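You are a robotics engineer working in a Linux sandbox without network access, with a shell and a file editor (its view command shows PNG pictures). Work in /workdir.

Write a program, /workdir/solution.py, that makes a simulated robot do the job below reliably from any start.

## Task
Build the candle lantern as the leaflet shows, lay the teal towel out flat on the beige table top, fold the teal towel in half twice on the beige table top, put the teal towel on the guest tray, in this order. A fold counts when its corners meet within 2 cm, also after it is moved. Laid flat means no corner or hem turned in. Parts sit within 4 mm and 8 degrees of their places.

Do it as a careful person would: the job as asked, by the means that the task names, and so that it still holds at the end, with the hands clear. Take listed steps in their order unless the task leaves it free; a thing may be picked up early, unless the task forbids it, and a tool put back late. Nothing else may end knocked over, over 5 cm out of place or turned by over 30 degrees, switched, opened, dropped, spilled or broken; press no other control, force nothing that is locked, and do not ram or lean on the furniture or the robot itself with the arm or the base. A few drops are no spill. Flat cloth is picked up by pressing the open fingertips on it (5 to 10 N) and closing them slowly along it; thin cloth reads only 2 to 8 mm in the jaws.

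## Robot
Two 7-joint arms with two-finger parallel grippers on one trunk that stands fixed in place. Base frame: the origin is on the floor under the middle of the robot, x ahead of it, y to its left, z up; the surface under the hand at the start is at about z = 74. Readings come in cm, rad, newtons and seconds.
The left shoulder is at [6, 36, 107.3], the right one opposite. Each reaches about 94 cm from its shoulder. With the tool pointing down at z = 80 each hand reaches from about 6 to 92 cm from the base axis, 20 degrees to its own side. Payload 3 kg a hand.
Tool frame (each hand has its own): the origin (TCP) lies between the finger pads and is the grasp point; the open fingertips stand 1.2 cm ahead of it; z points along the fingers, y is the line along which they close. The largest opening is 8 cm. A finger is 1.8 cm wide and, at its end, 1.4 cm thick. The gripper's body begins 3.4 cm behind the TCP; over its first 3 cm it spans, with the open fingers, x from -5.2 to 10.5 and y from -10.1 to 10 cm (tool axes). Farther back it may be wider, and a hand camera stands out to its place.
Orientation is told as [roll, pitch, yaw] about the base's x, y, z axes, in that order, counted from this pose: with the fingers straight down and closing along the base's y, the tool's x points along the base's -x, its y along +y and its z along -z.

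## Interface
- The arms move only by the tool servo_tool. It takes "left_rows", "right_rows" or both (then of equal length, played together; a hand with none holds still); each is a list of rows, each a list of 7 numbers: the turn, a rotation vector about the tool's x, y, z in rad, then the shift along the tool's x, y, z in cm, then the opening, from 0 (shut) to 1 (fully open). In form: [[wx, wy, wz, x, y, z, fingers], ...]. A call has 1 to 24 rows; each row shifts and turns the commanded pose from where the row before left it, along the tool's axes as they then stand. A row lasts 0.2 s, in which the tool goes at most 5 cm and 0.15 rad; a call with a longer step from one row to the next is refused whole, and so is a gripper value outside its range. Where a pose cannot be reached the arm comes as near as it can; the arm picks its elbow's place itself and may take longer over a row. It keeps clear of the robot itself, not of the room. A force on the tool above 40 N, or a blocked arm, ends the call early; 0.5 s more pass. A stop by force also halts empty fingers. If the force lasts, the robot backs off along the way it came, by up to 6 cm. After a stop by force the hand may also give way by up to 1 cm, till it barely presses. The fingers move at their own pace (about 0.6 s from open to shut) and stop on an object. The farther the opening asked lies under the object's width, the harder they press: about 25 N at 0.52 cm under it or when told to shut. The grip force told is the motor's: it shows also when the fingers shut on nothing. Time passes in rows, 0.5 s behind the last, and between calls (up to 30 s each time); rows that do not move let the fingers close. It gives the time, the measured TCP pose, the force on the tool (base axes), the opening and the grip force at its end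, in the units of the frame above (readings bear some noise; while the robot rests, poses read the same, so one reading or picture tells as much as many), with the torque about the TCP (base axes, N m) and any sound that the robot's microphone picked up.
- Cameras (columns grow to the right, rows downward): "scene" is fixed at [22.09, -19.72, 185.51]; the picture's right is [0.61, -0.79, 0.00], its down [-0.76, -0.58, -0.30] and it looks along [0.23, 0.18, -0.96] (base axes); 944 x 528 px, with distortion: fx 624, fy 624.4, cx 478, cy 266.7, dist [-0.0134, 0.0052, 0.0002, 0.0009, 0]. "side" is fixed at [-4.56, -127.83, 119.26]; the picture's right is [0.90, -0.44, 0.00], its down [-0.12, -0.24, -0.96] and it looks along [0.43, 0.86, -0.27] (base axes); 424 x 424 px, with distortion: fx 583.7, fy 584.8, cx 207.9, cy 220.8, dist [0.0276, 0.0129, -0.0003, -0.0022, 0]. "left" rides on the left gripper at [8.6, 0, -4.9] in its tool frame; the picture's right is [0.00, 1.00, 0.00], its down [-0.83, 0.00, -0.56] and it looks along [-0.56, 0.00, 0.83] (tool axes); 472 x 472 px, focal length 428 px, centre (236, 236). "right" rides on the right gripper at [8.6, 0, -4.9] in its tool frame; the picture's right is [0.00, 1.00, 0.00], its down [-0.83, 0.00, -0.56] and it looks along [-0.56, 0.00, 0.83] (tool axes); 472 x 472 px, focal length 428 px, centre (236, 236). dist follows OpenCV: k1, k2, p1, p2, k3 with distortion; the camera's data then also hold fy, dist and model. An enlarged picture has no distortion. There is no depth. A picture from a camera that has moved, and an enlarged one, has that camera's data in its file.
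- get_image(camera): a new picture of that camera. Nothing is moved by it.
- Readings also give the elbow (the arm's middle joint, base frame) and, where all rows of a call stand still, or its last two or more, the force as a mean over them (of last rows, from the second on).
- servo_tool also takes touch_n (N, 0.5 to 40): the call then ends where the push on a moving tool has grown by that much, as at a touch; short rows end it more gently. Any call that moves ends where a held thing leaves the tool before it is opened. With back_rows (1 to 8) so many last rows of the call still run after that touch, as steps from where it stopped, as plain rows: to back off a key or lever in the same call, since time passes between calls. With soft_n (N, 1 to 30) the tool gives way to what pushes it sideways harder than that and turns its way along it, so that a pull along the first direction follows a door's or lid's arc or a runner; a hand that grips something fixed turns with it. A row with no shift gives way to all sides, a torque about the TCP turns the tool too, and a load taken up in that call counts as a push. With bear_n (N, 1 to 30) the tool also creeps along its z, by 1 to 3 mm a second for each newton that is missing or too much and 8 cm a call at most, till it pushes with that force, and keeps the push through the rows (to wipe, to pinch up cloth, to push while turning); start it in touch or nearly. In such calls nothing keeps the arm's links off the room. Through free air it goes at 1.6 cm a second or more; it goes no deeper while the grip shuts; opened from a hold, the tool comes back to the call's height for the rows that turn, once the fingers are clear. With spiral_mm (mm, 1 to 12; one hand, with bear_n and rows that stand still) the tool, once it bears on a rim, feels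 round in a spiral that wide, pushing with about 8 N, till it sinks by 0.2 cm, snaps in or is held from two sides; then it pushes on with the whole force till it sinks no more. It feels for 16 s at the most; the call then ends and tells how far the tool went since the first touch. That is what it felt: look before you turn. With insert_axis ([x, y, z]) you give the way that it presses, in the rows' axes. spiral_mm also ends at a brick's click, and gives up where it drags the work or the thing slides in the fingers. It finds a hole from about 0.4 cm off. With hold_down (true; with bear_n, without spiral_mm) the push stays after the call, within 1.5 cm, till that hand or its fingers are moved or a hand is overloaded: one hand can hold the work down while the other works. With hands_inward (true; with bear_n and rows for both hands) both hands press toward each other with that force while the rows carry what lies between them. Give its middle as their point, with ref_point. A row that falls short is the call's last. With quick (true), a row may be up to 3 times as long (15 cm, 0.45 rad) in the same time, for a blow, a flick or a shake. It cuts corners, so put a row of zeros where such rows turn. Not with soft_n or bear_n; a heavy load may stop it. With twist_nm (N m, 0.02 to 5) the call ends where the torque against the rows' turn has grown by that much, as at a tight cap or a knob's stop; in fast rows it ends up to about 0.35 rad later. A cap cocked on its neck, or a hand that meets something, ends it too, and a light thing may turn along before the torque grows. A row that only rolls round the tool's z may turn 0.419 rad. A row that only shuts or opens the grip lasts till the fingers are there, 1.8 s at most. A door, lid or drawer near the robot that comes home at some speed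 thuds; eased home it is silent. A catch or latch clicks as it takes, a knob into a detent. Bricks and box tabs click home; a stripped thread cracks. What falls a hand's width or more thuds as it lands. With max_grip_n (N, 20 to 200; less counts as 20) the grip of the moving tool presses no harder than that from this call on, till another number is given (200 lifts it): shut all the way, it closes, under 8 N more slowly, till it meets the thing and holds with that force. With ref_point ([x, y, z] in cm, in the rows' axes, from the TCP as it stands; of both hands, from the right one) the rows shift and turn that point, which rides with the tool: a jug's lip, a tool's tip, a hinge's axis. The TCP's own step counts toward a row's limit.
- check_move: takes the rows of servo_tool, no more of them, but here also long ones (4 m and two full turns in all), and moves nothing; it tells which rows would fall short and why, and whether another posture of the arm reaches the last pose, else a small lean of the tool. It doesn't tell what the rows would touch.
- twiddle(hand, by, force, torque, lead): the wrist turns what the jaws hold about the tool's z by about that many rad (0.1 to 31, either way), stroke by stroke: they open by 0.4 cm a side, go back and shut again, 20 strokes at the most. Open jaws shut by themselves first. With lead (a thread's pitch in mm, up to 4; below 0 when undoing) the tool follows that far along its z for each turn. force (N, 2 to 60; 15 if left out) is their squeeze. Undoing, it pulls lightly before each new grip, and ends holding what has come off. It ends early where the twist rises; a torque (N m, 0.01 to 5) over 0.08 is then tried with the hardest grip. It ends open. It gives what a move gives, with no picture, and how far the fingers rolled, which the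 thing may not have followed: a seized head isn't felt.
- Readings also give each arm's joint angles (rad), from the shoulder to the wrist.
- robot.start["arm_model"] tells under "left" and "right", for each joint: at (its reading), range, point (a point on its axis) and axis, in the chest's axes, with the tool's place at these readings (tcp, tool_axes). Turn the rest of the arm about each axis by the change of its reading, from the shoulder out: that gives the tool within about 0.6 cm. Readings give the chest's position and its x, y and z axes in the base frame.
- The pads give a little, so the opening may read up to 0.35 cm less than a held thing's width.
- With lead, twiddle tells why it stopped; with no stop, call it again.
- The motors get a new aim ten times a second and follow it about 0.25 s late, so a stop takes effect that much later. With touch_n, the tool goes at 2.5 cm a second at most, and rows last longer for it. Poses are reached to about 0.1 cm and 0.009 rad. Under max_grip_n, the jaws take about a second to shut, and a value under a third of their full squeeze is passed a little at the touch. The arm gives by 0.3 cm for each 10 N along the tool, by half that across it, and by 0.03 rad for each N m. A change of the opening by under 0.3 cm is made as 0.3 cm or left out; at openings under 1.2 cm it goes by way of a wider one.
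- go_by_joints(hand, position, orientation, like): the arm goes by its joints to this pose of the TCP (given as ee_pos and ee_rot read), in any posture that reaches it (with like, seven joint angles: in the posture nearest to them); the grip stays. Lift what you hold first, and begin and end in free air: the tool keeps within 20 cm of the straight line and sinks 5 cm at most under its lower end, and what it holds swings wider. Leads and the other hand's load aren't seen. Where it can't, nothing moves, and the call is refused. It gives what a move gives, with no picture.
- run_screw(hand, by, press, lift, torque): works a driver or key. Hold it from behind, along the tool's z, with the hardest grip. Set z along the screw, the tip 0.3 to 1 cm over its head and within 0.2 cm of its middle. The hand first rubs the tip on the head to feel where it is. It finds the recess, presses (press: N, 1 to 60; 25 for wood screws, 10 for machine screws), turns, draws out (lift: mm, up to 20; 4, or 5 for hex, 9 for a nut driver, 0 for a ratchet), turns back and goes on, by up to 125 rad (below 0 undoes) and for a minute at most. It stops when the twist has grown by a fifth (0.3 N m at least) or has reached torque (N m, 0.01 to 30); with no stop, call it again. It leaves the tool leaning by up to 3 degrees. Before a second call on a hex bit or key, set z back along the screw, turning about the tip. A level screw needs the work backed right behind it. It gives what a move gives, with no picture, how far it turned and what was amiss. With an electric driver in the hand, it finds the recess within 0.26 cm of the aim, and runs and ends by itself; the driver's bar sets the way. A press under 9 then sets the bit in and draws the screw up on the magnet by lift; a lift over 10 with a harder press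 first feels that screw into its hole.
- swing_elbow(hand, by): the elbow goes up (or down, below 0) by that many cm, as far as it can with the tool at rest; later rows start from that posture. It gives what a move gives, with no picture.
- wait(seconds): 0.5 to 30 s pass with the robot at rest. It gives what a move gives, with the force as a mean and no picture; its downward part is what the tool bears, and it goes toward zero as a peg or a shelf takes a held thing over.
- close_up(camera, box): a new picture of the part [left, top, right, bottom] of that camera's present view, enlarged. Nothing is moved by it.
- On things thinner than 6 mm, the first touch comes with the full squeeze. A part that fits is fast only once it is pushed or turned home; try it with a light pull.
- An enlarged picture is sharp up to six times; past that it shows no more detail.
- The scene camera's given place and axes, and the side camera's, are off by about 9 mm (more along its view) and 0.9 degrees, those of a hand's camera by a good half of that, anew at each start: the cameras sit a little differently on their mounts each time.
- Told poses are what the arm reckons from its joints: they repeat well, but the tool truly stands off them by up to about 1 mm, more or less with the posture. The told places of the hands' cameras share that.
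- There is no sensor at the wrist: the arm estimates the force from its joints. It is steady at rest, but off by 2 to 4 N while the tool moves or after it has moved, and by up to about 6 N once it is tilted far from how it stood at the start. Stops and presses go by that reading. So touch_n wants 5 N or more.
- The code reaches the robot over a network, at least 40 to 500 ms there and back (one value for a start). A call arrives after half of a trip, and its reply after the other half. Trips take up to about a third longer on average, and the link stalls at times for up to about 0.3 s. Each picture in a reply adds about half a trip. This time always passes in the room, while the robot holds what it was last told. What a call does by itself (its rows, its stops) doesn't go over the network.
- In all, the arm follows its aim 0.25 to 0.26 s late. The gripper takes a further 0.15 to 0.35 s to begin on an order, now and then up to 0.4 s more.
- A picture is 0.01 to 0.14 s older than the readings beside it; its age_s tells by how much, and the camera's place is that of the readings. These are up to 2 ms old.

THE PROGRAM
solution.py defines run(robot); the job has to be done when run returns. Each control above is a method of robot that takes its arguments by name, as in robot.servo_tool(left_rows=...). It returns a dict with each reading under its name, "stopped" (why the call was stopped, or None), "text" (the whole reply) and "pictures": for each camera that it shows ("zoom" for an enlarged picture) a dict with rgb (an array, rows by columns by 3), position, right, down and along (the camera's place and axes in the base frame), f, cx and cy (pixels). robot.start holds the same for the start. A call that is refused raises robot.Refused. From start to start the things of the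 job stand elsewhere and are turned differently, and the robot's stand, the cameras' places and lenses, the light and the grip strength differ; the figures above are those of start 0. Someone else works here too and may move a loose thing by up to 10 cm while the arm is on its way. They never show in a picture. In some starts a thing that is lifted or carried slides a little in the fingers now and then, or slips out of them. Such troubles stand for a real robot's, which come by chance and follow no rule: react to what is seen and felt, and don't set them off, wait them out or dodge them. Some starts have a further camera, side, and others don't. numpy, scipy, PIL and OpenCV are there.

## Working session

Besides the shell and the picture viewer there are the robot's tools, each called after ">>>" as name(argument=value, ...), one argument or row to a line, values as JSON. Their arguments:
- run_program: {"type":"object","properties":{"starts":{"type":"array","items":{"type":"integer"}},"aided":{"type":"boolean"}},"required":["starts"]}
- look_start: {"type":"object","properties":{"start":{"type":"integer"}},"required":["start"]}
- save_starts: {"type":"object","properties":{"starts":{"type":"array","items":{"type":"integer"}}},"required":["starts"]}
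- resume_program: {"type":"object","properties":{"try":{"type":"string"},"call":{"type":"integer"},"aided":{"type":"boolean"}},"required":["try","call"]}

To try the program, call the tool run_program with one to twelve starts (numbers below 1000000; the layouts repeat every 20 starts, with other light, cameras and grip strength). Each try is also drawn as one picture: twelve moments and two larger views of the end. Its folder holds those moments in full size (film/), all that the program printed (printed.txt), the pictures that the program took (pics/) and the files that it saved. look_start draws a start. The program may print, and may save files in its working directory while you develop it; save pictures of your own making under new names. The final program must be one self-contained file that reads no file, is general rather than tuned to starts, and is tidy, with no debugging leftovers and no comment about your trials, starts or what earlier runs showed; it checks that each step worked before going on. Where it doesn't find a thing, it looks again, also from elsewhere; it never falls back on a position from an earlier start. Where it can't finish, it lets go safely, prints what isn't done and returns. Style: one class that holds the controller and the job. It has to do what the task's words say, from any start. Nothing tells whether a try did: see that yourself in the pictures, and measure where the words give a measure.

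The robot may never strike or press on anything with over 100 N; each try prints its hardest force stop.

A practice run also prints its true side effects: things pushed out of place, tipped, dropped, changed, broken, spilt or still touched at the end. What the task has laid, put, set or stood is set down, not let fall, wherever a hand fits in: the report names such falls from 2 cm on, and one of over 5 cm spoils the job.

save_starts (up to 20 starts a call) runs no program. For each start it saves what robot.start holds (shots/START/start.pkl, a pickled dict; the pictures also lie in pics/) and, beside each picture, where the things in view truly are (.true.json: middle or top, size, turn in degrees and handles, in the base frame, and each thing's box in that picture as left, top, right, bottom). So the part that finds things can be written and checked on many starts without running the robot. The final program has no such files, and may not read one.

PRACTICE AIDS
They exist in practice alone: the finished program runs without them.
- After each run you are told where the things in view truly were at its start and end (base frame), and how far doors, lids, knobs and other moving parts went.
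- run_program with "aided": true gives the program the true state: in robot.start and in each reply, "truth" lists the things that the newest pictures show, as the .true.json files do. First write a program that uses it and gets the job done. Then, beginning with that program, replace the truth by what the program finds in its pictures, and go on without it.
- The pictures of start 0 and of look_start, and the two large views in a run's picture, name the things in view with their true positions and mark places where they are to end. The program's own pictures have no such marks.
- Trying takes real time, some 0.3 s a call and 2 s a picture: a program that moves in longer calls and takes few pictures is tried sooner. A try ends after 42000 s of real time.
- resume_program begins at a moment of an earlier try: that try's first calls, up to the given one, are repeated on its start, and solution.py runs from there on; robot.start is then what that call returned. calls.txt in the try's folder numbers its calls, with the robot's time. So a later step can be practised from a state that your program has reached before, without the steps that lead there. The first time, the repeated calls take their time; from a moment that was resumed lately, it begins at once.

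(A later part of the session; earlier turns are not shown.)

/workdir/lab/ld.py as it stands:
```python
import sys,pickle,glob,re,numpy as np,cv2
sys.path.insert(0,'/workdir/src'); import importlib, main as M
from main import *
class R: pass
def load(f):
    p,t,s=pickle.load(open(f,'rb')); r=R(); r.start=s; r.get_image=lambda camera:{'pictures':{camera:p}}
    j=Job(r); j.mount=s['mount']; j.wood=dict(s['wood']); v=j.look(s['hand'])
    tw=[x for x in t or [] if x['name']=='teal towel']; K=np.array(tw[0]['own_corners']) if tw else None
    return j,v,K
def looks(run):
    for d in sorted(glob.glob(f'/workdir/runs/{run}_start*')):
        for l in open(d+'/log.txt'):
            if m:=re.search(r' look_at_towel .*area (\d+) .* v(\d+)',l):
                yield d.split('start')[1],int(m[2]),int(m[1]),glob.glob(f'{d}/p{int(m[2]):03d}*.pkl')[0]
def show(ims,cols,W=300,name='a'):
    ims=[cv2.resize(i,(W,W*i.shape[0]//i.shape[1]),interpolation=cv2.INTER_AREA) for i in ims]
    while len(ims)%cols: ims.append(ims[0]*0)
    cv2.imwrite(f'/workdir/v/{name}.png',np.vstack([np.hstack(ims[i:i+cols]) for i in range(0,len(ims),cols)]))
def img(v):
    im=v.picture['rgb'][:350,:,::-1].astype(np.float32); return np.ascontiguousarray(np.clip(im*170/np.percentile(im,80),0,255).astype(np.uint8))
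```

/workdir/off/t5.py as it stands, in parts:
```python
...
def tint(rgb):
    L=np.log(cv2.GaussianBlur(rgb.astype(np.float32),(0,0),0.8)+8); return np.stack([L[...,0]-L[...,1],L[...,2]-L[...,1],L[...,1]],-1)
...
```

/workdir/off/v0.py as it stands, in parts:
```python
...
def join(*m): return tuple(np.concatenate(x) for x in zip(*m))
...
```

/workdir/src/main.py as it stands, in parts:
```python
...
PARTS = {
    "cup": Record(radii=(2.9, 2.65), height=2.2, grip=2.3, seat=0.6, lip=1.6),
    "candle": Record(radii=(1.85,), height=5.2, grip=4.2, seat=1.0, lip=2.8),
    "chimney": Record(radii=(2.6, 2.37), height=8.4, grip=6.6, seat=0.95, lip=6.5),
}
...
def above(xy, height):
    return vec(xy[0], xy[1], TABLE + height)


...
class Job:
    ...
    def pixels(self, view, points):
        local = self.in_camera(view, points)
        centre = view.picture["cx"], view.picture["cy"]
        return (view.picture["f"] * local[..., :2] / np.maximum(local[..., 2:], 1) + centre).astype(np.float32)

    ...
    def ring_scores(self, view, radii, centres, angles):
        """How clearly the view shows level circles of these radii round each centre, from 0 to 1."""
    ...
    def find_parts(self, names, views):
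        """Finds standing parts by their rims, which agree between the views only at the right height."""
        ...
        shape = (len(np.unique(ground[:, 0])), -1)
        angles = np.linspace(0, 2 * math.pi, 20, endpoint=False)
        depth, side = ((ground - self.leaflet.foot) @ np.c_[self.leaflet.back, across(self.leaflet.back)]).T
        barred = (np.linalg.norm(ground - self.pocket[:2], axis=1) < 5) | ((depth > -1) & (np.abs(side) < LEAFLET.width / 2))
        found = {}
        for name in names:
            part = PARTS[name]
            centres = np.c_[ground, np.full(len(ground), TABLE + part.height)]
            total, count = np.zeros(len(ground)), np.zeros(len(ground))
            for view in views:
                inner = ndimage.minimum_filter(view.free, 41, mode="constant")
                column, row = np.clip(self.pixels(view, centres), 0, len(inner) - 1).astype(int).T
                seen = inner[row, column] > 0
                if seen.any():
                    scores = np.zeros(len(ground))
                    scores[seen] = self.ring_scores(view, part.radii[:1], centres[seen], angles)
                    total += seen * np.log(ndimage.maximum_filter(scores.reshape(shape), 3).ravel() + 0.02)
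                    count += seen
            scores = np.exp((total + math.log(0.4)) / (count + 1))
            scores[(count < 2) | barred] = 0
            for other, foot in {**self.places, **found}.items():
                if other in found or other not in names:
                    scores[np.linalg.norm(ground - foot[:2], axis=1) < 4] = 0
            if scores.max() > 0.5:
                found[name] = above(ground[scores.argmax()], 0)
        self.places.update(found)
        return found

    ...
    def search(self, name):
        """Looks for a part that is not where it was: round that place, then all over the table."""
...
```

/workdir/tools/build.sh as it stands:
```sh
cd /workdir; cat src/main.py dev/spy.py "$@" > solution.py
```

```bash
cd /workdir && python3 - <<'E'
s=open('src/main.py').read()
def rep(a,b):
    global s
    assert s.count(a)==1,(s.count(a),a)
    s=s.replace(a,b)
rep('''            total, count = np.zeros(len(ground)), np.zeros(len(ground))
            for view in views:''','''            totals, count = {slack: np.zeros(len(ground)) for slack in (3, 6)}, np.zeros(len(ground))
            for view in views:''')
rep('''                    total += seen * np.log(ndimage.maximum_filter(scores.reshape(shape), 3).ravel() + 0.02)
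                    count += seen
            scores = np.exp((total + math.log(0.4)) / (count + 1))
            scores[(count < 2) | barred] = 0
            for other, foot in {**self.places, **found}.items():
                if other in found or other not in names:
                    scores[np.linalg.norm(ground - foot[:2], axis=1) < 4] = 0
            if scores.max() > 0.5:
                found[name] = above(ground[scores.argmax()], 0)
''','''                    for slack, total in totals.items():
                        total += seen * np.log(ndimage.maximum_filter(scores.reshape(shape), slack).ravel() + 0.02)
                    count += seen
            allowed = (count >= 2) & ~barred
            for other, foot in {**self.places, **found}.items():
                if other in found or other not in names:
                    allowed &= np.linalg.norm(ground - foot[:2], axis=1) > 4
            scores = allowed * np.exp((np.mean(list(totals.values()), 0) + math.log(0.4)) / (count + 1))
            self.dbg = getattr(self,'dbg',[]) + [round(float(scores.max()),2)]
            if scores.max() > 0.5:
                found[name] = above(ground[scores.argmax()], 0)
''')
open('src/main.py','w').write(s)
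E
cat > lab/c4.py <<'E'
from ld import *
import time
for d in sorted(glob.glob('/workdir/runs/04[12]_start*'))[int(sys.argv[1])::2]:
    L=open(d+'/log.txt').read()
    fs=sorted(glob.glob(d+'/p0*part_views*.pkl'))[:4]
    m=re.search(r'find_tray  -> v1 \(middle=\[(\S+) (\S+)\].*axis=\[(\S+) (\S+)\].*T\[(\S+), (\S+),',L)
    mid=np.array(m.groups()[:2],float); ax=np.array(m.groups()[2:4],float)
    j,v,_=load(fs[0]); j.pocket=above(mid+13.5*ax,1.55); vs=[load(f)[1] for f in fs]
    j.near,j.wall=map(float,re.findall(r'near (\S+) wall (\S+)',L)[1]); g=re.search(r'foot=\[(\S+) (\S+)\] back=\[(\S+) (\S+)\]',L).groups(); j.leaflet=Record(foot=np.array(g[:2],float),back=np.array(g[2:],float))
    T=np.array(re.findall(r'T\[(\S+), (\S+),',[l for l in L.split('\n') if 'find_parts' in l][0]),float)
    c=re.search(r'calibrate left -> True \[(.*)\]',L)
    if not c or len(T)<3: continue
    c=np.array(c[1].split(),float); out=d[-11:]
    for e in([0,0,0,0,0,0],[0,0,2.3,0,0,0],[0,0,-2.3,0,0,0],[.8,.8,0,.015,-.015,.01]):
        j.mount['left']=c+e; j.places={}; j.dbg=[]; f=j.find_parts(list(PARTS),vs)
        out+=f' | {j.dbg} '+' '.join(f'{np.linalg.norm(f[n][:2]-t):.1f}' if n in f else 'X' for n,t in zip(PARTS,T))
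    # false-positive level: look for each part with its true place barred
    j.mount['left']=c; j.dbg=[]
    for n in PARTS:
        j.places={k+'x':above(t,0) for k,t in zip(PARTS,T)}; j.find_parts([n],vs)
    print(out,'FP',j.dbg,flush=True)
E
cd lab && (python3 c4.py 0 > /tmp/a0 & python3 c4.py 1 > /tmp/a1; wait; cat /tmp/a0 /tmp/a1)
```

```text
041_start60 | [0.69, 0.67, 0.68] 0.9 0.9 0.3 | [0.64, 0.67, 0.62] 1.4 0.1 0.2 | [0.72, 0.64, 0.63] 0.4 1.3 0.3 | [0.69, 0.67, 0.68] 1.5 1.3 1.6 FP [0.49, 0.54, 0.47]
041_start62 | [0.7, 0.7, 0.64] 0.6 0.5 0.6 | [0.64, 0.69, 0.56] 0.2 0.9 0.9 | [0.71, 0.68, 0.61] 0.7 0.8 0.2 | [0.7, 0.7, 0.64] 1.8 2.0 1.8 FP [0.49, 0.51, 0.45]
041_start65 | [0.63, 0.74, 0.64] 0.7 0.4 0.4 | [0.62, 0.68, 0.58] 1.6 0.6 0.4 | [0.64, 0.72, 0.63] 0.8 0.3 0.9 | [0.63, 0.75, 0.63] 1.5 1.6 1.5 FP [0.48, 0.56, 0.47]
041_start68 | [0.73, 0.69, 0.51] 0.1 0.3 0.4 | [0.67, 0.66, 0.48] 0.7 0.8 X | [0.74, 0.66, 0.52] 0.6 0.7 0.8 | [0.73, 0.67, 0.54] 2.1 2.1 2.0 FP [0.5, 0.51, 0.49]
041_start73 | [0.69, 0.72, 0.5] 0.6 0.4 48.8 | [0.63, 0.68, 0.48] 1.0 0.8 X | [0.69, 0.7, 0.51] 0.6 0.5 49.7 | [0.69, 0.73, 0.51] 1.8 1.8 47.3 FP [0.51, 0.48, 0.5]
041_start75 | [0.71, 0.74, 0.63] 0.4 0.6 0.6 | [0.66, 0.7, 0.54] 0.4 1.0 0.8 | [0.7, 0.71, 0.62] 0.6 0.5 0.3 | [0.72, 0.73, 0.63] 1.6 1.5 1.8 FP [0.48, 0.51, 0.47]
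042_start80 | [0.68, 0.67, 0.68] 0.8 0.4 0.3 | [0.65, 0.65, 0.62] 1.4 0.4 0.2 | [0.72, 0.66, 0.66] 0.6 1.2 0.1 | [0.69, 0.67, 0.67] 1.7 1.5 2.1 FP [0.49, 0.53, 0.47]
042_start83 | [0.65, 0.73, 0.65] 0.8 0.9 0.8 | [0.62, 0.72, 0.59] 1.3 0.7 0.3 | [0.69, 0.69, 0.61] 1.0 0.5 1.3 | [0.65, 0.72, 0.61] 1.4 1.4 1.3 FP [0.52, 0.53, 0.51]
042_start86 | [0.71, 0.71, 0.63] 0.6 0.5 0.5 | [0.67, 0.69, 0.59] 0.8 0.5 0.4 | [0.74, 0.66, 0.64] 0.2 0.6 1.0 | [0.72, 0.71, 0.63] 1.8 1.9 1.7 FP [0.5, 0.53, 0.49]
042_start89 | [0.66, 0.72, 0.63] 0.4 0.3 0.4 | [0.62, 0.69, 0.52] 1.0 0.2 0.7 | [0.69, 0.68, 0.62] 0.2 0.4 0.6 | [0.67, 0.72, 0.63] 1.6 1.8 2.1 FP [0.5, 0.5, 0.48]
042_start92 | [0.71, 0.71, 0.61] 0.4 0.6 0.3 | [0.69, 0.7, 0.55] 0.4 1.1 0.5 | [0.71, 0.68, 0.61] 0.5 0.8 0.8 | [0.72, 0.69, 0.63] 1.8 1.7 2.3 FP [0.55, 0.54, 0.52]
042_start96 | [0.67, 0.74, 0.66] 0.6 0.5 0.5 | [0.62, 0.72, 0.57] 1.4 0.4 0.2 | [0.68, 0.71, 0.64] 0.9 0.5 1.3 | [0.65, 0.74, 0.62] 2.1 1.7 1.6 FP [0.47, 0.49, 0.43]
041_start61 | [0.66, 0.72, 0.6] 0.5 0.4 0.2 | [0.62, 0.67, 0.51] 1.1 0.4 0.6 | [0.71, 0.7, 0.57] 0.5 0.3 0.9 | [0.68, 0.72, 0.61] 2.5 1.7 2.2 FP [0.5, 0.53, 0.48]
041_start64 | [0.71, 0.71, 0.62] 0.4 0.3 0.1 | [0.68, 0.69, 0.55] 0.4 0.7 0.5 | [0.72, 0.69, 0.58] 0.9 1.1 1.0 | [0.7, 0.7, 0.65] 2.0 2.1 2.3 FP [0.5, 0.52, 0.48]
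041_start67 | [0.71, 0.67, 0.67] 0.3 0.3 0.2 | [0.67, 0.65, 0.59] 1.1 0.9 0.5 | [0.73, 0.66, 0.65] 0.3 1.1 1.0 | [0.71, 0.66, 0.69] 2.1 1.6 1.6 FP [0.49, 0.52, 0.49]
041_start70 | [0.7, 0.66, 0.61] 0.3 0.2 0.3 | [0.64, 0.63, 0.52] 0.6 0.6 0.4 | [0.73, 0.66, 0.6] 0.7 0.9 0.9 | [0.69, 0.66, 0.63] 1.8 1.9 1.9 FP [0.49, 0.54, 0.48]
041_start74 | [0.71, 0.66, 0.66] 0.4 0.4 0.3 | [0.66, 0.68, 0.56] 0.9 0.7 0.3 | [0.7, 0.6, 0.63] 0.5 0.7 0.7 | [0.7, 0.64, 0.64] 1.7 2.4 2.2 FP [0.47, 0.48, 0.44]
041_start78 | [0.67, 0.7, 0.62] 0.4 0.1 0.1 | [0.68, 0.7, 0.56] 0.6 0.8 0.3 | [0.63, 0.69, 0.58] 0.7 0.9 1.1 | [0.66, 0.71, 0.6] 1.9 2.3 2.5 FP [0.52, 0.54, 0.5]
042_start81 | [0.7, 0.73, 0.63] 0.3 0.4 0.3 | [0.65, 0.7, 0.54] 1.5 0.2 0.7 | [0.73, 0.72, 0.59] 0.6 0.4 0.8 | [0.7, 0.73, 0.61] 2.3 1.8 2.3 FP [0.51, 0.52, 0.47]
042_start84 | [0.71, 0.7, 0.63] 0.6 0.6 0.9 | [0.64, 0.67, 0.54] 0.8 1.4 1.1 | [0.72, 0.68, 0.61] 0.7 0.4 0.4 | [0.71, 0.7, 0.63] 1.5 1.5 1.6 FP [0.51, 0.52, 0.5]
042_start88 | [0.74, 0.7, 0.53] 0.3 0.2 0.3 | [0.67, 0.67, 0.48] 0.9 0.6 X | [0.73, 0.68, 0.53] 0.6 0.9 1.1 | [0.74, 0.71, 0.53] 2.6 2.4 2.1 FP [0.5, 0.5, 0.48]
042_start91 | [0.7, 0.72, 0.59] 0.7 0.2 0.2 | [0.64, 0.65, 0.53] 1.2 0.3 0.6 | [0.72, 0.71, 0.59] 0.3 0.4 1.2 | [0.7, 0.7, 0.6] 2.4 2.2 2.2 FP [0.51, 0.54, 0.49]
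042_start94 | [0.7, 0.69, 0.67] 0.3 0.3 0.1 | [0.67, 0.69, 0.61] 0.7 0.5 0.1 | [0.72, 0.62, 0.63] 0.8 0.9 0.6 | [0.71, 0.66, 0.67] 1.7 2.1 2.3 FP [0.42, 0.49, 0.39]
```

```bash
cd /workdir && sed -i 's/for slack in (3, 6)}/for slack in (3,)}/' src/main.py && cd lab && (python3 c4.py 0 > /tmp/a0 & python3 c4.py 1 > /tmp/a1; wait; cat /tmp/a0 /tmp/a1)
```

```text
041_start60 | [0.69, 0.67, 0.68] 0.9 0.9 0.3 | [0.63, 0.67, 0.62] 1.1 0.1 0.2 | [0.72, 0.63, 0.59] 0.4 1.3 0.3 | [0.68, 0.67, 0.68] 1.5 1.3 1.6 FP [0.49, 0.54, 0.46]
041_start62 | [0.7, 0.7, 0.64] 0.6 0.5 0.6 | [0.61, 0.69, 0.56] 0.2 0.9 0.9 | [0.71, 0.68, 0.6] 0.7 0.8 0.2 | [0.7, 0.7, 0.64] 1.8 2.0 1.8 FP [0.49, 0.51, 0.45]
041_start65 | [0.63, 0.74, 0.64] 0.7 0.4 0.4 | [0.62, 0.66, 0.57] 1.6 0.6 0.4 | [0.64, 0.71, 0.62] 0.8 0.3 0.9 | [0.63, 0.75, 0.63] 1.5 1.6 1.5 FP [0.48, 0.56, 0.47]
041_start68 | [0.73, 0.69, 0.51] 0.1 0.3 0.4 | [0.67, 0.64, 0.48] 0.7 0.8 X | [0.74, 0.66, 0.52] 0.6 0.7 0.8 | [0.73, 0.67, 0.54] 2.1 2.1 2.0 FP [0.5, 0.51, 0.49]
041_start73 | [0.69, 0.72, 0.5] 0.6 0.4 48.8 | [0.62, 0.65, 0.48] 1.0 0.8 X | [0.69, 0.7, 0.51] 0.6 0.5 49.7 | [0.69, 0.73, 0.51] 1.8 1.8 47.3 FP [0.51, 0.48, 0.5]
041_start75 | [0.71, 0.74, 0.63] 0.4 0.6 0.6 | [0.65, 0.68, 0.52] 0.4 1.0 0.8 | [0.7, 0.7, 0.62] 0.6 0.5 0.3 | [0.72, 0.73, 0.63] 1.6 1.5 1.8 FP [0.48, 0.51, 0.47]
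042_start80 | [0.68, 0.67, 0.68] 0.8 0.4 0.3 | [0.63, 0.64, 0.62] 1.1 0.4 0.2 | [0.72, 0.66, 0.63] 0.6 1.2 0.1 | [0.68, 0.67, 0.67] 1.7 1.5 2.1 FP [0.49, 0.53, 0.46]
042_start83 | [0.65, 0.73, 0.65] 0.8 0.9 0.8 | [0.61, 0.72, 0.59] 1.3 0.7 0.3 | [0.69, 0.68, 0.6] 1.0 0.5 1.3 | [0.65, 0.72, 0.61] 1.4 1.4 1.3 FP [0.52, 0.53, 0.5]
042_start86 | [0.7, 0.71, 0.63] 0.8 0.5 0.5 | [0.65, 0.69, 0.59] 0.8 0.5 0.4 | [0.74, 0.65, 0.64] 0.2 0.6 1.0 | [0.72, 0.71, 0.63] 1.8 1.9 1.7 FP [0.5, 0.53, 0.49]
042_start89 | [0.66, 0.72, 0.63] 0.4 0.3 0.4 | [0.61, 0.66, 0.5] 1.3 0.2 X | [0.69, 0.68, 0.62] 0.5 0.4 0.6 | [0.67, 0.72, 0.63] 1.6 1.8 2.1 FP [0.5, 0.5, 0.48]
042_start92 | [0.71, 0.71, 0.61] 0.4 0.6 0.3 | [0.69, 0.69, 0.53] 0.4 1.1 0.5 | [0.71, 0.68, 0.6] 0.5 0.8 0.8 | [0.72, 0.69, 0.63] 1.8 1.7 2.3 FP [0.55, 0.54, 0.52]
042_start96 | [0.67, 0.74, 0.66] 0.6 0.5 0.5 | [0.61, 0.7, 0.54] 1.4 0.4 0.2 | [0.68, 0.71, 0.63] 0.9 0.5 1.3 | [0.65, 0.74, 0.62] 2.1 1.7 1.6 FP [0.47, 0.48, 0.41]
041_start61 | [0.66, 0.72, 0.6] 0.5 0.4 0.2 | [0.61, 0.66, 0.5] 0.9 0.4 X | [0.71, 0.7, 0.56] 0.5 0.3 0.9 | [0.67, 0.72, 0.61] 2.5 1.7 2.2 FP [0.5, 0.53, 0.48]
041_start64 | [0.71, 0.71, 0.62] 0.4 0.3 0.1 | [0.66, 0.69, 0.55] 0.4 0.7 0.5 | [0.71, 0.68, 0.55] 0.7 1.1 1.0 | [0.7, 0.7, 0.65] 2.0 2.1 2.3 FP [0.5, 0.52, 0.48]
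041_start67 | [0.71, 0.67, 0.67] 0.3 0.3 0.2 | [0.65, 0.64, 0.59] 1.1 0.9 0.5 | [0.73, 0.66, 0.64] 0.3 1.1 1.0 | [0.71, 0.66, 0.69] 2.1 1.6 1.6 FP [0.49, 0.52, 0.48]
041_start70 | [0.7, 0.66, 0.61] 0.3 0.2 0.3 | [0.61, 0.63, 0.5] 0.4 0.6 X | [0.73, 0.66, 0.59] 0.7 0.9 0.9 | [0.69, 0.66, 0.63] 1.8 1.9 1.9 FP [0.49, 0.54, 0.48]
041_start74 | [0.71, 0.66, 0.66] 0.4 0.4 0.3 | [0.64, 0.68, 0.56] 0.9 0.7 0.3 | [0.7, 0.58, 0.6] 0.5 0.7 0.7 | [0.7, 0.64, 0.64] 1.7 2.4 2.2 FP [0.47, 0.48, 0.44]
041_start78 | [0.67, 0.7, 0.62] 0.4 0.1 0.1 | [0.68, 0.7, 0.55] 0.6 0.8 0.3 | [0.63, 0.69, 0.56] 0.7 0.9 1.1 | [0.66, 0.71, 0.6] 1.9 2.3 2.5 FP [0.52, 0.54, 0.48]
042_start81 | [0.7, 0.73, 0.63] 0.3 0.4 0.3 | [0.61, 0.69, 0.52] 0.6 0.2 0.7 | [0.73, 0.72, 0.58] 0.6 0.4 0.8 | [0.7, 0.73, 0.61] 2.3 1.8 2.3 FP [0.51, 0.52, 0.47]
042_start84 | [0.71, 0.7, 0.63] 0.6 0.6 0.9 | [0.61, 0.66, 0.52] 0.8 1.4 1.1 | [0.72, 0.68, 0.6] 0.7 0.4 0.4 | [0.71, 0.7, 0.63] 1.5 1.5 1.6 FP [0.51, 0.51, 0.5]
042_start88 | [0.74, 0.7, 0.53] 0.3 0.2 0.3 | [0.63, 0.65, 0.48] 0.9 0.6 X | [0.73, 0.66, 0.53] 0.6 0.9 1.1 | [0.74, 0.71, 0.53] 2.6 2.4 2.1 FP [0.5, 0.5, 0.48]
042_start91 | [0.7, 0.72, 0.59] 0.7 0.2 0.2 | [0.61, 0.62, 0.53] 1.2 0.3 0.6 | [0.72, 0.71, 0.58] 0.3 0.4 1.2 | [0.7, 0.7, 0.6] 2.4 2.2 2.2 FP [0.51, 0.54, 0.48]
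042_start94 | [0.7, 0.69, 0.67] 0.3 0.3 0.1 | [0.65, 0.69, 0.61] 0.4 0.5 0.1 | [0.72, 0.6, 0.61] 0.8 0.9 0.6 | [0.71, 0.66, 0.67] 1.7 2.1 2.3 FP [0.41, 0.49, 0.38]
```

```bash
cd /workdir && cat > lab/c5.py <<'E'
from ld import *
np.set_printoptions(precision=2,suppress=True,floatmode='fixed',sign=' ')
for d in sorted(glob.glob('/workdir/runs/04[12]_start*'))[int(sys.argv[1])::2]:
    L=open(d+'/log.txt').read()
    fs=sorted(glob.glob(d+'/p0*part_views*.pkl'))[:4]
    m=re.search(r'find_tray  -> v1 \(middle=\[(\S+) (\S+)\].*axis=\[(\S+) (\S+)\].*T\[(\S+), (\S+),',L)
    mid=np.array(m.groups()[:2],float); ax=np.array(m.groups()[2:4],float)
    j,v,_=load(fs[0]); j.pocket=above(mid+13.5*ax,1.55); vs=[load(f)[1] for f in fs]
    j.near,j.wall=map(float,re.findall(r'near (\S+) wall (\S+)',L)[1]); g=re.search(r'foot=\[(\S+) (\S+)\] back=\[(\S+) (\S+)\]',L).groups(); j.leaflet=Record(foot=np.array(g[:2],float),back=np.array(g[2:],float))
    T=np.array(re.findall(r'T\[(\S+), (\S+),',[l for l in L.split('\n') if 'find_parts' in l][0]),float)
    c=re.search(r'calibrate left -> True \[(.*)\]',L)
    if not c or len(T)<3: continue
    j.mount['left']=np.array(c[1].split(),float); out=d[-2:]
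    def col(p,n):
        o=[]
        for v in vs:
            u,w=j.pixels(v,above(p,PARTS[n].height*.7)).astype(int)
            if 5<u<466 and 5<w<345: o.append(v.tint[w-4:w+5,u-4:u+5].mean((0,1)))
        return np.mean(o,0) if o else 0,len(o)
    for n,t in zip(PARTS,T):
        j.places={k+'x':above(t,0) for k,t in zip(PARTS,T)}; j.dbg=[]
        import main; src=j.find_parts([n],vs)
        out+=f' | T{col(t,n)[0]}{col(t,n)[1]}'+(f' FP{j.dbg[0]} {(src[n][:2]-(j.near,j.wall)).round().astype(int)}{col(src[n],n)[0]}{col(src[n],n)[1]}' if src else '')
    print(out,flush=True)
E
cd lab && (python3 c5.py 0 > /tmp/a0 & python3 c5.py 1 > /tmp/a1; wait; cat /tmp/a0 /tmp/a1)
```

```text
60 | T[ 0.16 -0.42 -0.58]4 | T[-0.13  0.19  0.22]2 FP0.54 [ 25 -52][-0.45  0.25 -0.33]2 | T[ 0.02  0.00 -0.27]4
62 | T[ 0.07 -0.34 -0.29]4 | T[-0.09  0.11 -0.06]2 FP0.51 [ 26 -54][-0.45  0.23 -0.35]2 | T[ 0.07 -0.07 -0.48]2
65 | T[ 0.17 -0.44 -0.49]2 | T[-0.10  0.14  0.17]4 FP0.56 [ 25 -48][-0.44  0.25 -0.18]4 | T[ 0.02  0.03 -0.18]2
68 | T[-0.16  0.10  0.29]4 FP0.5 [ 24 -69][-0.41  0.23 -0.25]2 | T[-0.09  0.12 -0.06]2 FP0.51 [ 22 -68][-0.44  0.24 -0.31]2 | T[ 0.16 -0.22 -0.65]2
73 | T[-0.03 -0.03  0.12]4 FP0.51 [ 27 -63][-0.41  0.23 -0.09]2 | T[-0.08  0.13  0.07]4 | T[ 0.22 -0.29 -0.71]2 FP0.5 [ 25 -60][-0.41  0.23 -0.23]2
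75 | T[-0.04 -0.02  0.01]4 | T[-0.10  0.13  0.06]4 FP0.51 [ 14 -61][-0.40  0.26 -0.15]2 | T[ 0.15 -0.19 -0.52]2
80 | T[ 0.15 -0.41 -0.50]4 | T[-0.14  0.18  0.29]2 FP0.53 [ 25 -51][-0.45  0.25 -0.26]2 | T[ 0.01  0.02 -0.20]4
83 | T[ 0.14 -0.39 -0.43]4 FP0.52 [ 22 -60][-0.42  0.25 -0.37]2 | T[-0.11  0.15  0.13]4 FP0.53 [ 30 -55][-0.46  0.24 -0.22]2 | T[ 0.01  0.03 -0.13]4 FP0.5 [ 22 -57][-0.45  0.25 -0.12]2
86 | T[ 0.14 -0.39 -0.34]4 | T[-0.13  0.19  0.35]4 FP0.53 [ 30 -52][-0.45  0.21 -0.59]2 | T[ 0.02  0.03 -0.07]4
89 | T[ 0.16 -0.41 -0.52]4 | T[-0.11  0.16  0.11]4 | T[ 0.09 -0.10 -0.47]2
92 | T[-0.04 -0.01  0.15]4 FP0.55 [ 23 -56][-0.40  0.23 -0.50]2 | T[-0.09  0.12  0.04]3 FP0.54 [ 27 -52][-0.38  0.25 -0.26]3 | T[ 0.15 -0.18 -0.51]4 FP0.52 [ 23 -53][-0.44  0.25 -0.17]2
96 | T[ 0.15 -0.40 -0.50]3 | T[-0.10  0.14  0.12]4 | T[ 0.01  0.05 -0.18]2
61 | T[ 0.05 -0.21 -0.24]4 FP0.5 [ 17 -59][-0.33  0.24 -0.23]2 | T[-0.11  0.16  0.07]4 FP0.53 [ 25 -55][-0.41  0.23 -0.37]2 | T[ 0.14 -0.18 -0.72]2
64 | T[ 0.06 -0.31 -0.20]4 FP0.5 [ 18 -65][-0.50  0.22 -0.99]2 | T[-0.09  0.13  0.04]4 FP0.52 [ 12 -63][-0.35  0.24 -0.27]2 | T[ 0.06 -0.08 -0.42]2
67 | T[-0.04 -0.11  0.25]4 | T[-0.11  0.14  0.19]3 FP0.52 [ 23 -61][-0.38  0.23 -0.31]2 | T[ 0.04 -0.01 -0.22]4
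70 | T[ 0.05 -0.28 -0.18]4 | T[-0.14  0.20  0.25]3 FP0.54 [ 29 -52][-0.42  0.24 -0.37]2 | T[ 0.12 -0.14 -0.53]4
74 | T[ 0.04 -0.25 -0.03]4 | T[-0.10  0.14  0.06]4 | T[ 0.05 -0.04 -0.33]4
78 | T[-0.15  0.15  0.37]3 FP0.52 [ 26 -57][-0.45  0.25 -0.37]2 | T[-0.14  0.20  0.28]2 FP0.54 [ 31 -56][-0.44  0.24 -0.34]2 | T[ 0.10 -0.12 -0.51]4
81 | T[ 0.05 -0.21 -0.15]4 FP0.51 [ 16 -59][-0.35  0.24 -0.30]2 | T[-0.11  0.16  0.16]4 FP0.52 [ 17 -57][-0.39  0.23 -0.15]2 | T[ 0.13 -0.16 -0.59]2
84 | T[ 0.09 -0.35 -0.32]4 FP0.51 [ 17 -65][-0.53  0.20 -1.33]2 | T[-0.08  0.10 -0.10]3 FP0.51 [ 18 -63][-0.36  0.25 -0.40]2 | T[ 0.16 -0.21 -0.63]2 FP0.5 [ 12 -62][-0.35  0.21 -0.54]2
88 | T[-0.13  0.06  0.40]4 | T[-0.09  0.12  0.09]2 FP0.5 [ 17 -66][-0.44  0.24 -0.37]2 | T[ 0.10 -0.15 -0.48]2
91 | T[ 0.01 -0.16  0.02]4 FP0.51 [ 16 -66][-0.45  0.24 -0.15]2 | T[-0.13  0.18  0.26]4 FP0.54 [ 17 -64][-0.45  0.24 -0.32]2 | T[ 0.13 -0.18 -0.42]2
94 | T[ 0.01 -0.21 -0.05]4 | T[-0.10  0.14  0.05]4 | T[ 0.09 -0.10 -0.40]4
```

```bash
cd /workdir && python3 - <<'E'
s=open('src/main.py').read()
a=s.index("            totals, count = {slack"); b=s.index("            self.dbg")
s=s[:a]+'''            total, count = np.zeros(len(ground)), np.zeros(len(ground))
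            for view in views:
                inner = ndimage.minimum_filter(view.free, 41, mode="constant")
                column, row = np.clip(self.pixels(view, centres), 0, len(inner) - 1).astype(int).T
                seen = inner[row, column] > 0
                if seen.any():
                    scores = np.zeros(len(ground))
                    scores[seen] = self.ring_scores(view, part.radii[:1], centres[seen], angles)
                    scores[cv2.blur(view.tint[..., 0], (15, 15))[row, column] < -0.27] /= 2    # the towel's weave
                    total += seen * np.log(ndimage.maximum_filter(scores.reshape(shape), 3).ravel() + 0.02)
                    count += seen
            scores = np.exp((total + math.log(0.4)) / (count + 1))
            scores[(count < 2) | barred] = 0
            for other, foot in {**self.places, **found}.items():
                if other in found or other not in names:
                    scores[np.linalg.norm(ground - foot[:2], axis=1) < 4] = 0
'''+s[b:]
s=s.replace("if scores.max() > 0.5:\n                found","if scores.max() > 0.45:\n                found")
open('src/main.py','w').write(s)
E
cd lab && (python3 c4.py 0 > /tmp/a0 & python3 c4.py 1 > /tmp/a1; wait; cat /tmp/a0 /tmp/a1 | sed 's/04._start//' | cut -c1-200)
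```

```text
60 | [0.69, 0.67, 0.68] 0.9 0.9 0.3 | [0.63, 0.67, 0.62] 1.1 0.1 0.2 | [0.72, 0.63, 0.59] 0.4 1.3 0.3 | [0.68, 0.67, 0.68] 1.5 1.3 1.6 FP [0.36, 0.39, 0.39]
62 | [0.7, 0.7, 0.64] 0.6 0.5 0.6 | [0.61, 0.69, 0.56] 0.2 0.9 0.9 | [0.71, 0.68, 0.6] 0.7 0.8 0.2 | [0.7, 0.7, 0.64] 1.8 2.0 1.8 FP [0.38, 0.42, 0.44]
65 | [0.63, 0.74, 0.64] 0.7 0.4 0.4 | [0.62, 0.66, 0.57] 1.6 0.6 0.4 | [0.64, 0.71, 0.62] 0.8 0.3 0.9 | [0.63, 0.75, 0.63] 1.5 1.6 1.5 FP [0.37, 0.47, 0.4]
68 | [0.73, 0.69, 0.51] 0.1 0.3 0.4 | [0.67, 0.64, 0.48] 0.7 0.8 1.3 | [0.74, 0.66, 0.52] 0.6 0.7 0.8 | [0.73, 0.67, 0.54] 2.1 2.1 2.0 FP [0.41, 0.43, 0.42]
73 | [0.69, 0.72, 0.49] 0.6 0.4 0.4 | [0.62, 0.65, 0.45] 1.0 0.8 1.4 | [0.69, 0.7, 0.51] 0.6 0.5 0.8 | [0.69, 0.73, 0.5] 1.8 1.8 1.8 FP [0.37, 0.39, 0.43]
75 | [0.71, 0.74, 0.63] 0.4 0.6 0.6 | [0.65, 0.68, 0.52] 0.4 1.0 0.8 | [0.7, 0.7, 0.62] 0.6 0.5 0.3 | [0.72, 0.73, 0.63] 1.6 1.5 1.8 FP [0.36, 0.46, 0.4]
80 | [0.68, 0.67, 0.68] 0.8 0.4 0.3 | [0.63, 0.64, 0.62] 1.1 0.4 0.2 | [0.72, 0.66, 0.63] 0.6 1.2 0.1 | [0.68, 0.67, 0.67] 1.7 1.5 2.1 FP [0.36, 0.4, 0.38]
83 | [0.65, 0.73, 0.65] 0.8 0.9 0.8 | [0.61, 0.72, 0.59] 1.3 0.7 0.3 | [0.69, 0.68, 0.6] 1.0 0.5 1.3 | [0.65, 0.72, 0.61] 1.4 1.4 1.3 FP [0.42, 0.36, 0.38]
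86 | [0.7, 0.71, 0.63] 0.8 0.5 0.5 | [0.65, 0.69, 0.59] 0.8 0.5 0.4 | [0.74, 0.65, 0.64] 0.2 0.6 1.0 | [0.72, 0.71, 0.63] 1.8 1.9 1.7 FP [0.38, 0.38, 0.38]
89 | [0.66, 0.72, 0.63] 0.4 0.3 0.4 | [0.61, 0.66, 0.5] 1.3 0.2 0.7 | [0.69, 0.68, 0.62] 0.5 0.4 0.6 | [0.67, 0.72, 0.63] 1.6 1.8 2.1 FP [0.41, 0.45, 0.39]
92 | [0.71, 0.71, 0.61] 0.4 0.6 0.3 | [0.69, 0.69, 0.53] 0.4 1.1 0.5 | [0.71, 0.68, 0.6] 0.5 0.8 0.8 | [0.72, 0.69, 0.63] 1.8 1.7 2.3 FP [0.37, 0.41, 0.35]
96 | [0.67, 0.74, 0.66] 0.6 0.5 0.5 | [0.61, 0.7, 0.54] 1.4 0.4 0.2 | [0.68, 0.71, 0.63] 0.9 0.5 1.3 | [0.65, 0.74, 0.62] 2.1 1.7 1.6 FP [0.36, 0.42, 0.36]
61 | [0.66, 0.72, 0.6] 0.5 0.4 0.2 | [0.61, 0.66, 0.5] 0.9 0.4 0.6 | [0.71, 0.7, 0.56] 0.5 0.3 0.9 | [0.67, 0.72, 0.61] 2.5 1.7 2.2 FP [0.38, 0.38, 0.38]
64 | [0.71, 0.71, 0.62] 0.4 0.3 0.1 | [0.66, 0.69, 0.55] 0.4 0.7 0.5 | [0.71, 0.68, 0.55] 0.7 1.1 1.0 | [0.7, 0.7, 0.65] 2.0 2.1 2.3 FP [0.38, 0.41, 0.42]
67 | [0.71, 0.67, 0.67] 0.3 0.3 0.2 | [0.65, 0.64, 0.59] 1.1 0.9 0.5 | [0.73, 0.66, 0.64] 0.3 1.1 1.0 | [0.71, 0.66, 0.69] 2.1 1.6 1.6 FP [0.37, 0.45, 0.38]
70 | [0.7, 0.66, 0.61] 0.3 0.2 0.3 | [0.61, 0.63, 0.5] 0.4 0.6 0.4 | [0.73, 0.66, 0.59] 0.7 0.9 0.9 | [0.69, 0.66, 0.63] 1.8 1.9 1.9 FP [0.37, 0.41, 0.38]
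74 | [0.71, 0.66, 0.66] 0.4 0.4 0.3 | [0.64, 0.68, 0.56] 0.9 0.7 0.3 | [0.7, 0.58, 0.6] 0.5 0.7 0.7 | [0.7, 0.64, 0.64] 1.7 2.4 2.2 FP [0.38, 0.46, 0.4]
78 | [0.67, 0.7, 0.62] 0.4 0.1 0.1 | [0.68, 0.7, 0.55] 0.6 0.8 0.3 | [0.63, 0.69, 0.56] 0.7 0.9 1.1 | [0.66, 0.71, 0.6] 1.9 2.3 2.5 FP [0.38, 0.43, 0.37]
81 | [0.7, 0.73, 0.63] 0.3 0.4 0.3 | [0.61, 0.69, 0.52] 0.6 0.2 0.7 | [0.73, 0.72, 0.58] 0.6 0.4 0.8 | [0.7, 0.73, 0.61] 2.3 1.8 2.3 FP [0.39, 0.39, 0.38]
84 | [0.71, 0.7, 0.63] 0.6 0.6 0.9 | [0.61, 0.66, 0.52] 0.8 1.4 1.1 | [0.72, 0.68, 0.6] 0.7 0.4 0.4 | [0.71, 0.7, 0.63] 1.5 1.5 1.6 FP [0.39, 0.4, 0.4]
88 | [0.74, 0.7, 0.53] 0.3 0.2 0.3 | [0.63, 0.65, 0.47] 0.9 0.6 1.0 | [0.73, 0.66, 0.53] 0.6 0.9 1.1 | [0.74, 0.71, 0.53] 2.6 2.4 2.1 FP [0.41, 0.42, 0.42]
91 | [0.7, 0.72, 0.59] 0.7 0.2 0.2 | [0.61, 0.62, 0.53] 1.2 0.3 0.6 | [0.72, 0.71, 0.58] 0.3 0.4 1.2 | [0.7, 0.7, 0.6] 2.4 2.2 2.2 FP [0.41, 0.41, 0.42]
94 | [0.7, 0.69, 0.67] 0.3 0.3 0.1 | [0.65, 0.69, 0.61] 0.4 0.5 0.1 | [0.72, 0.6, 0.61] 0.8 0.9 0.6 | [0.71, 0.66, 0.67] 1.7 2.1 2.3 FP [0.4, 0.45, 0.38]
```

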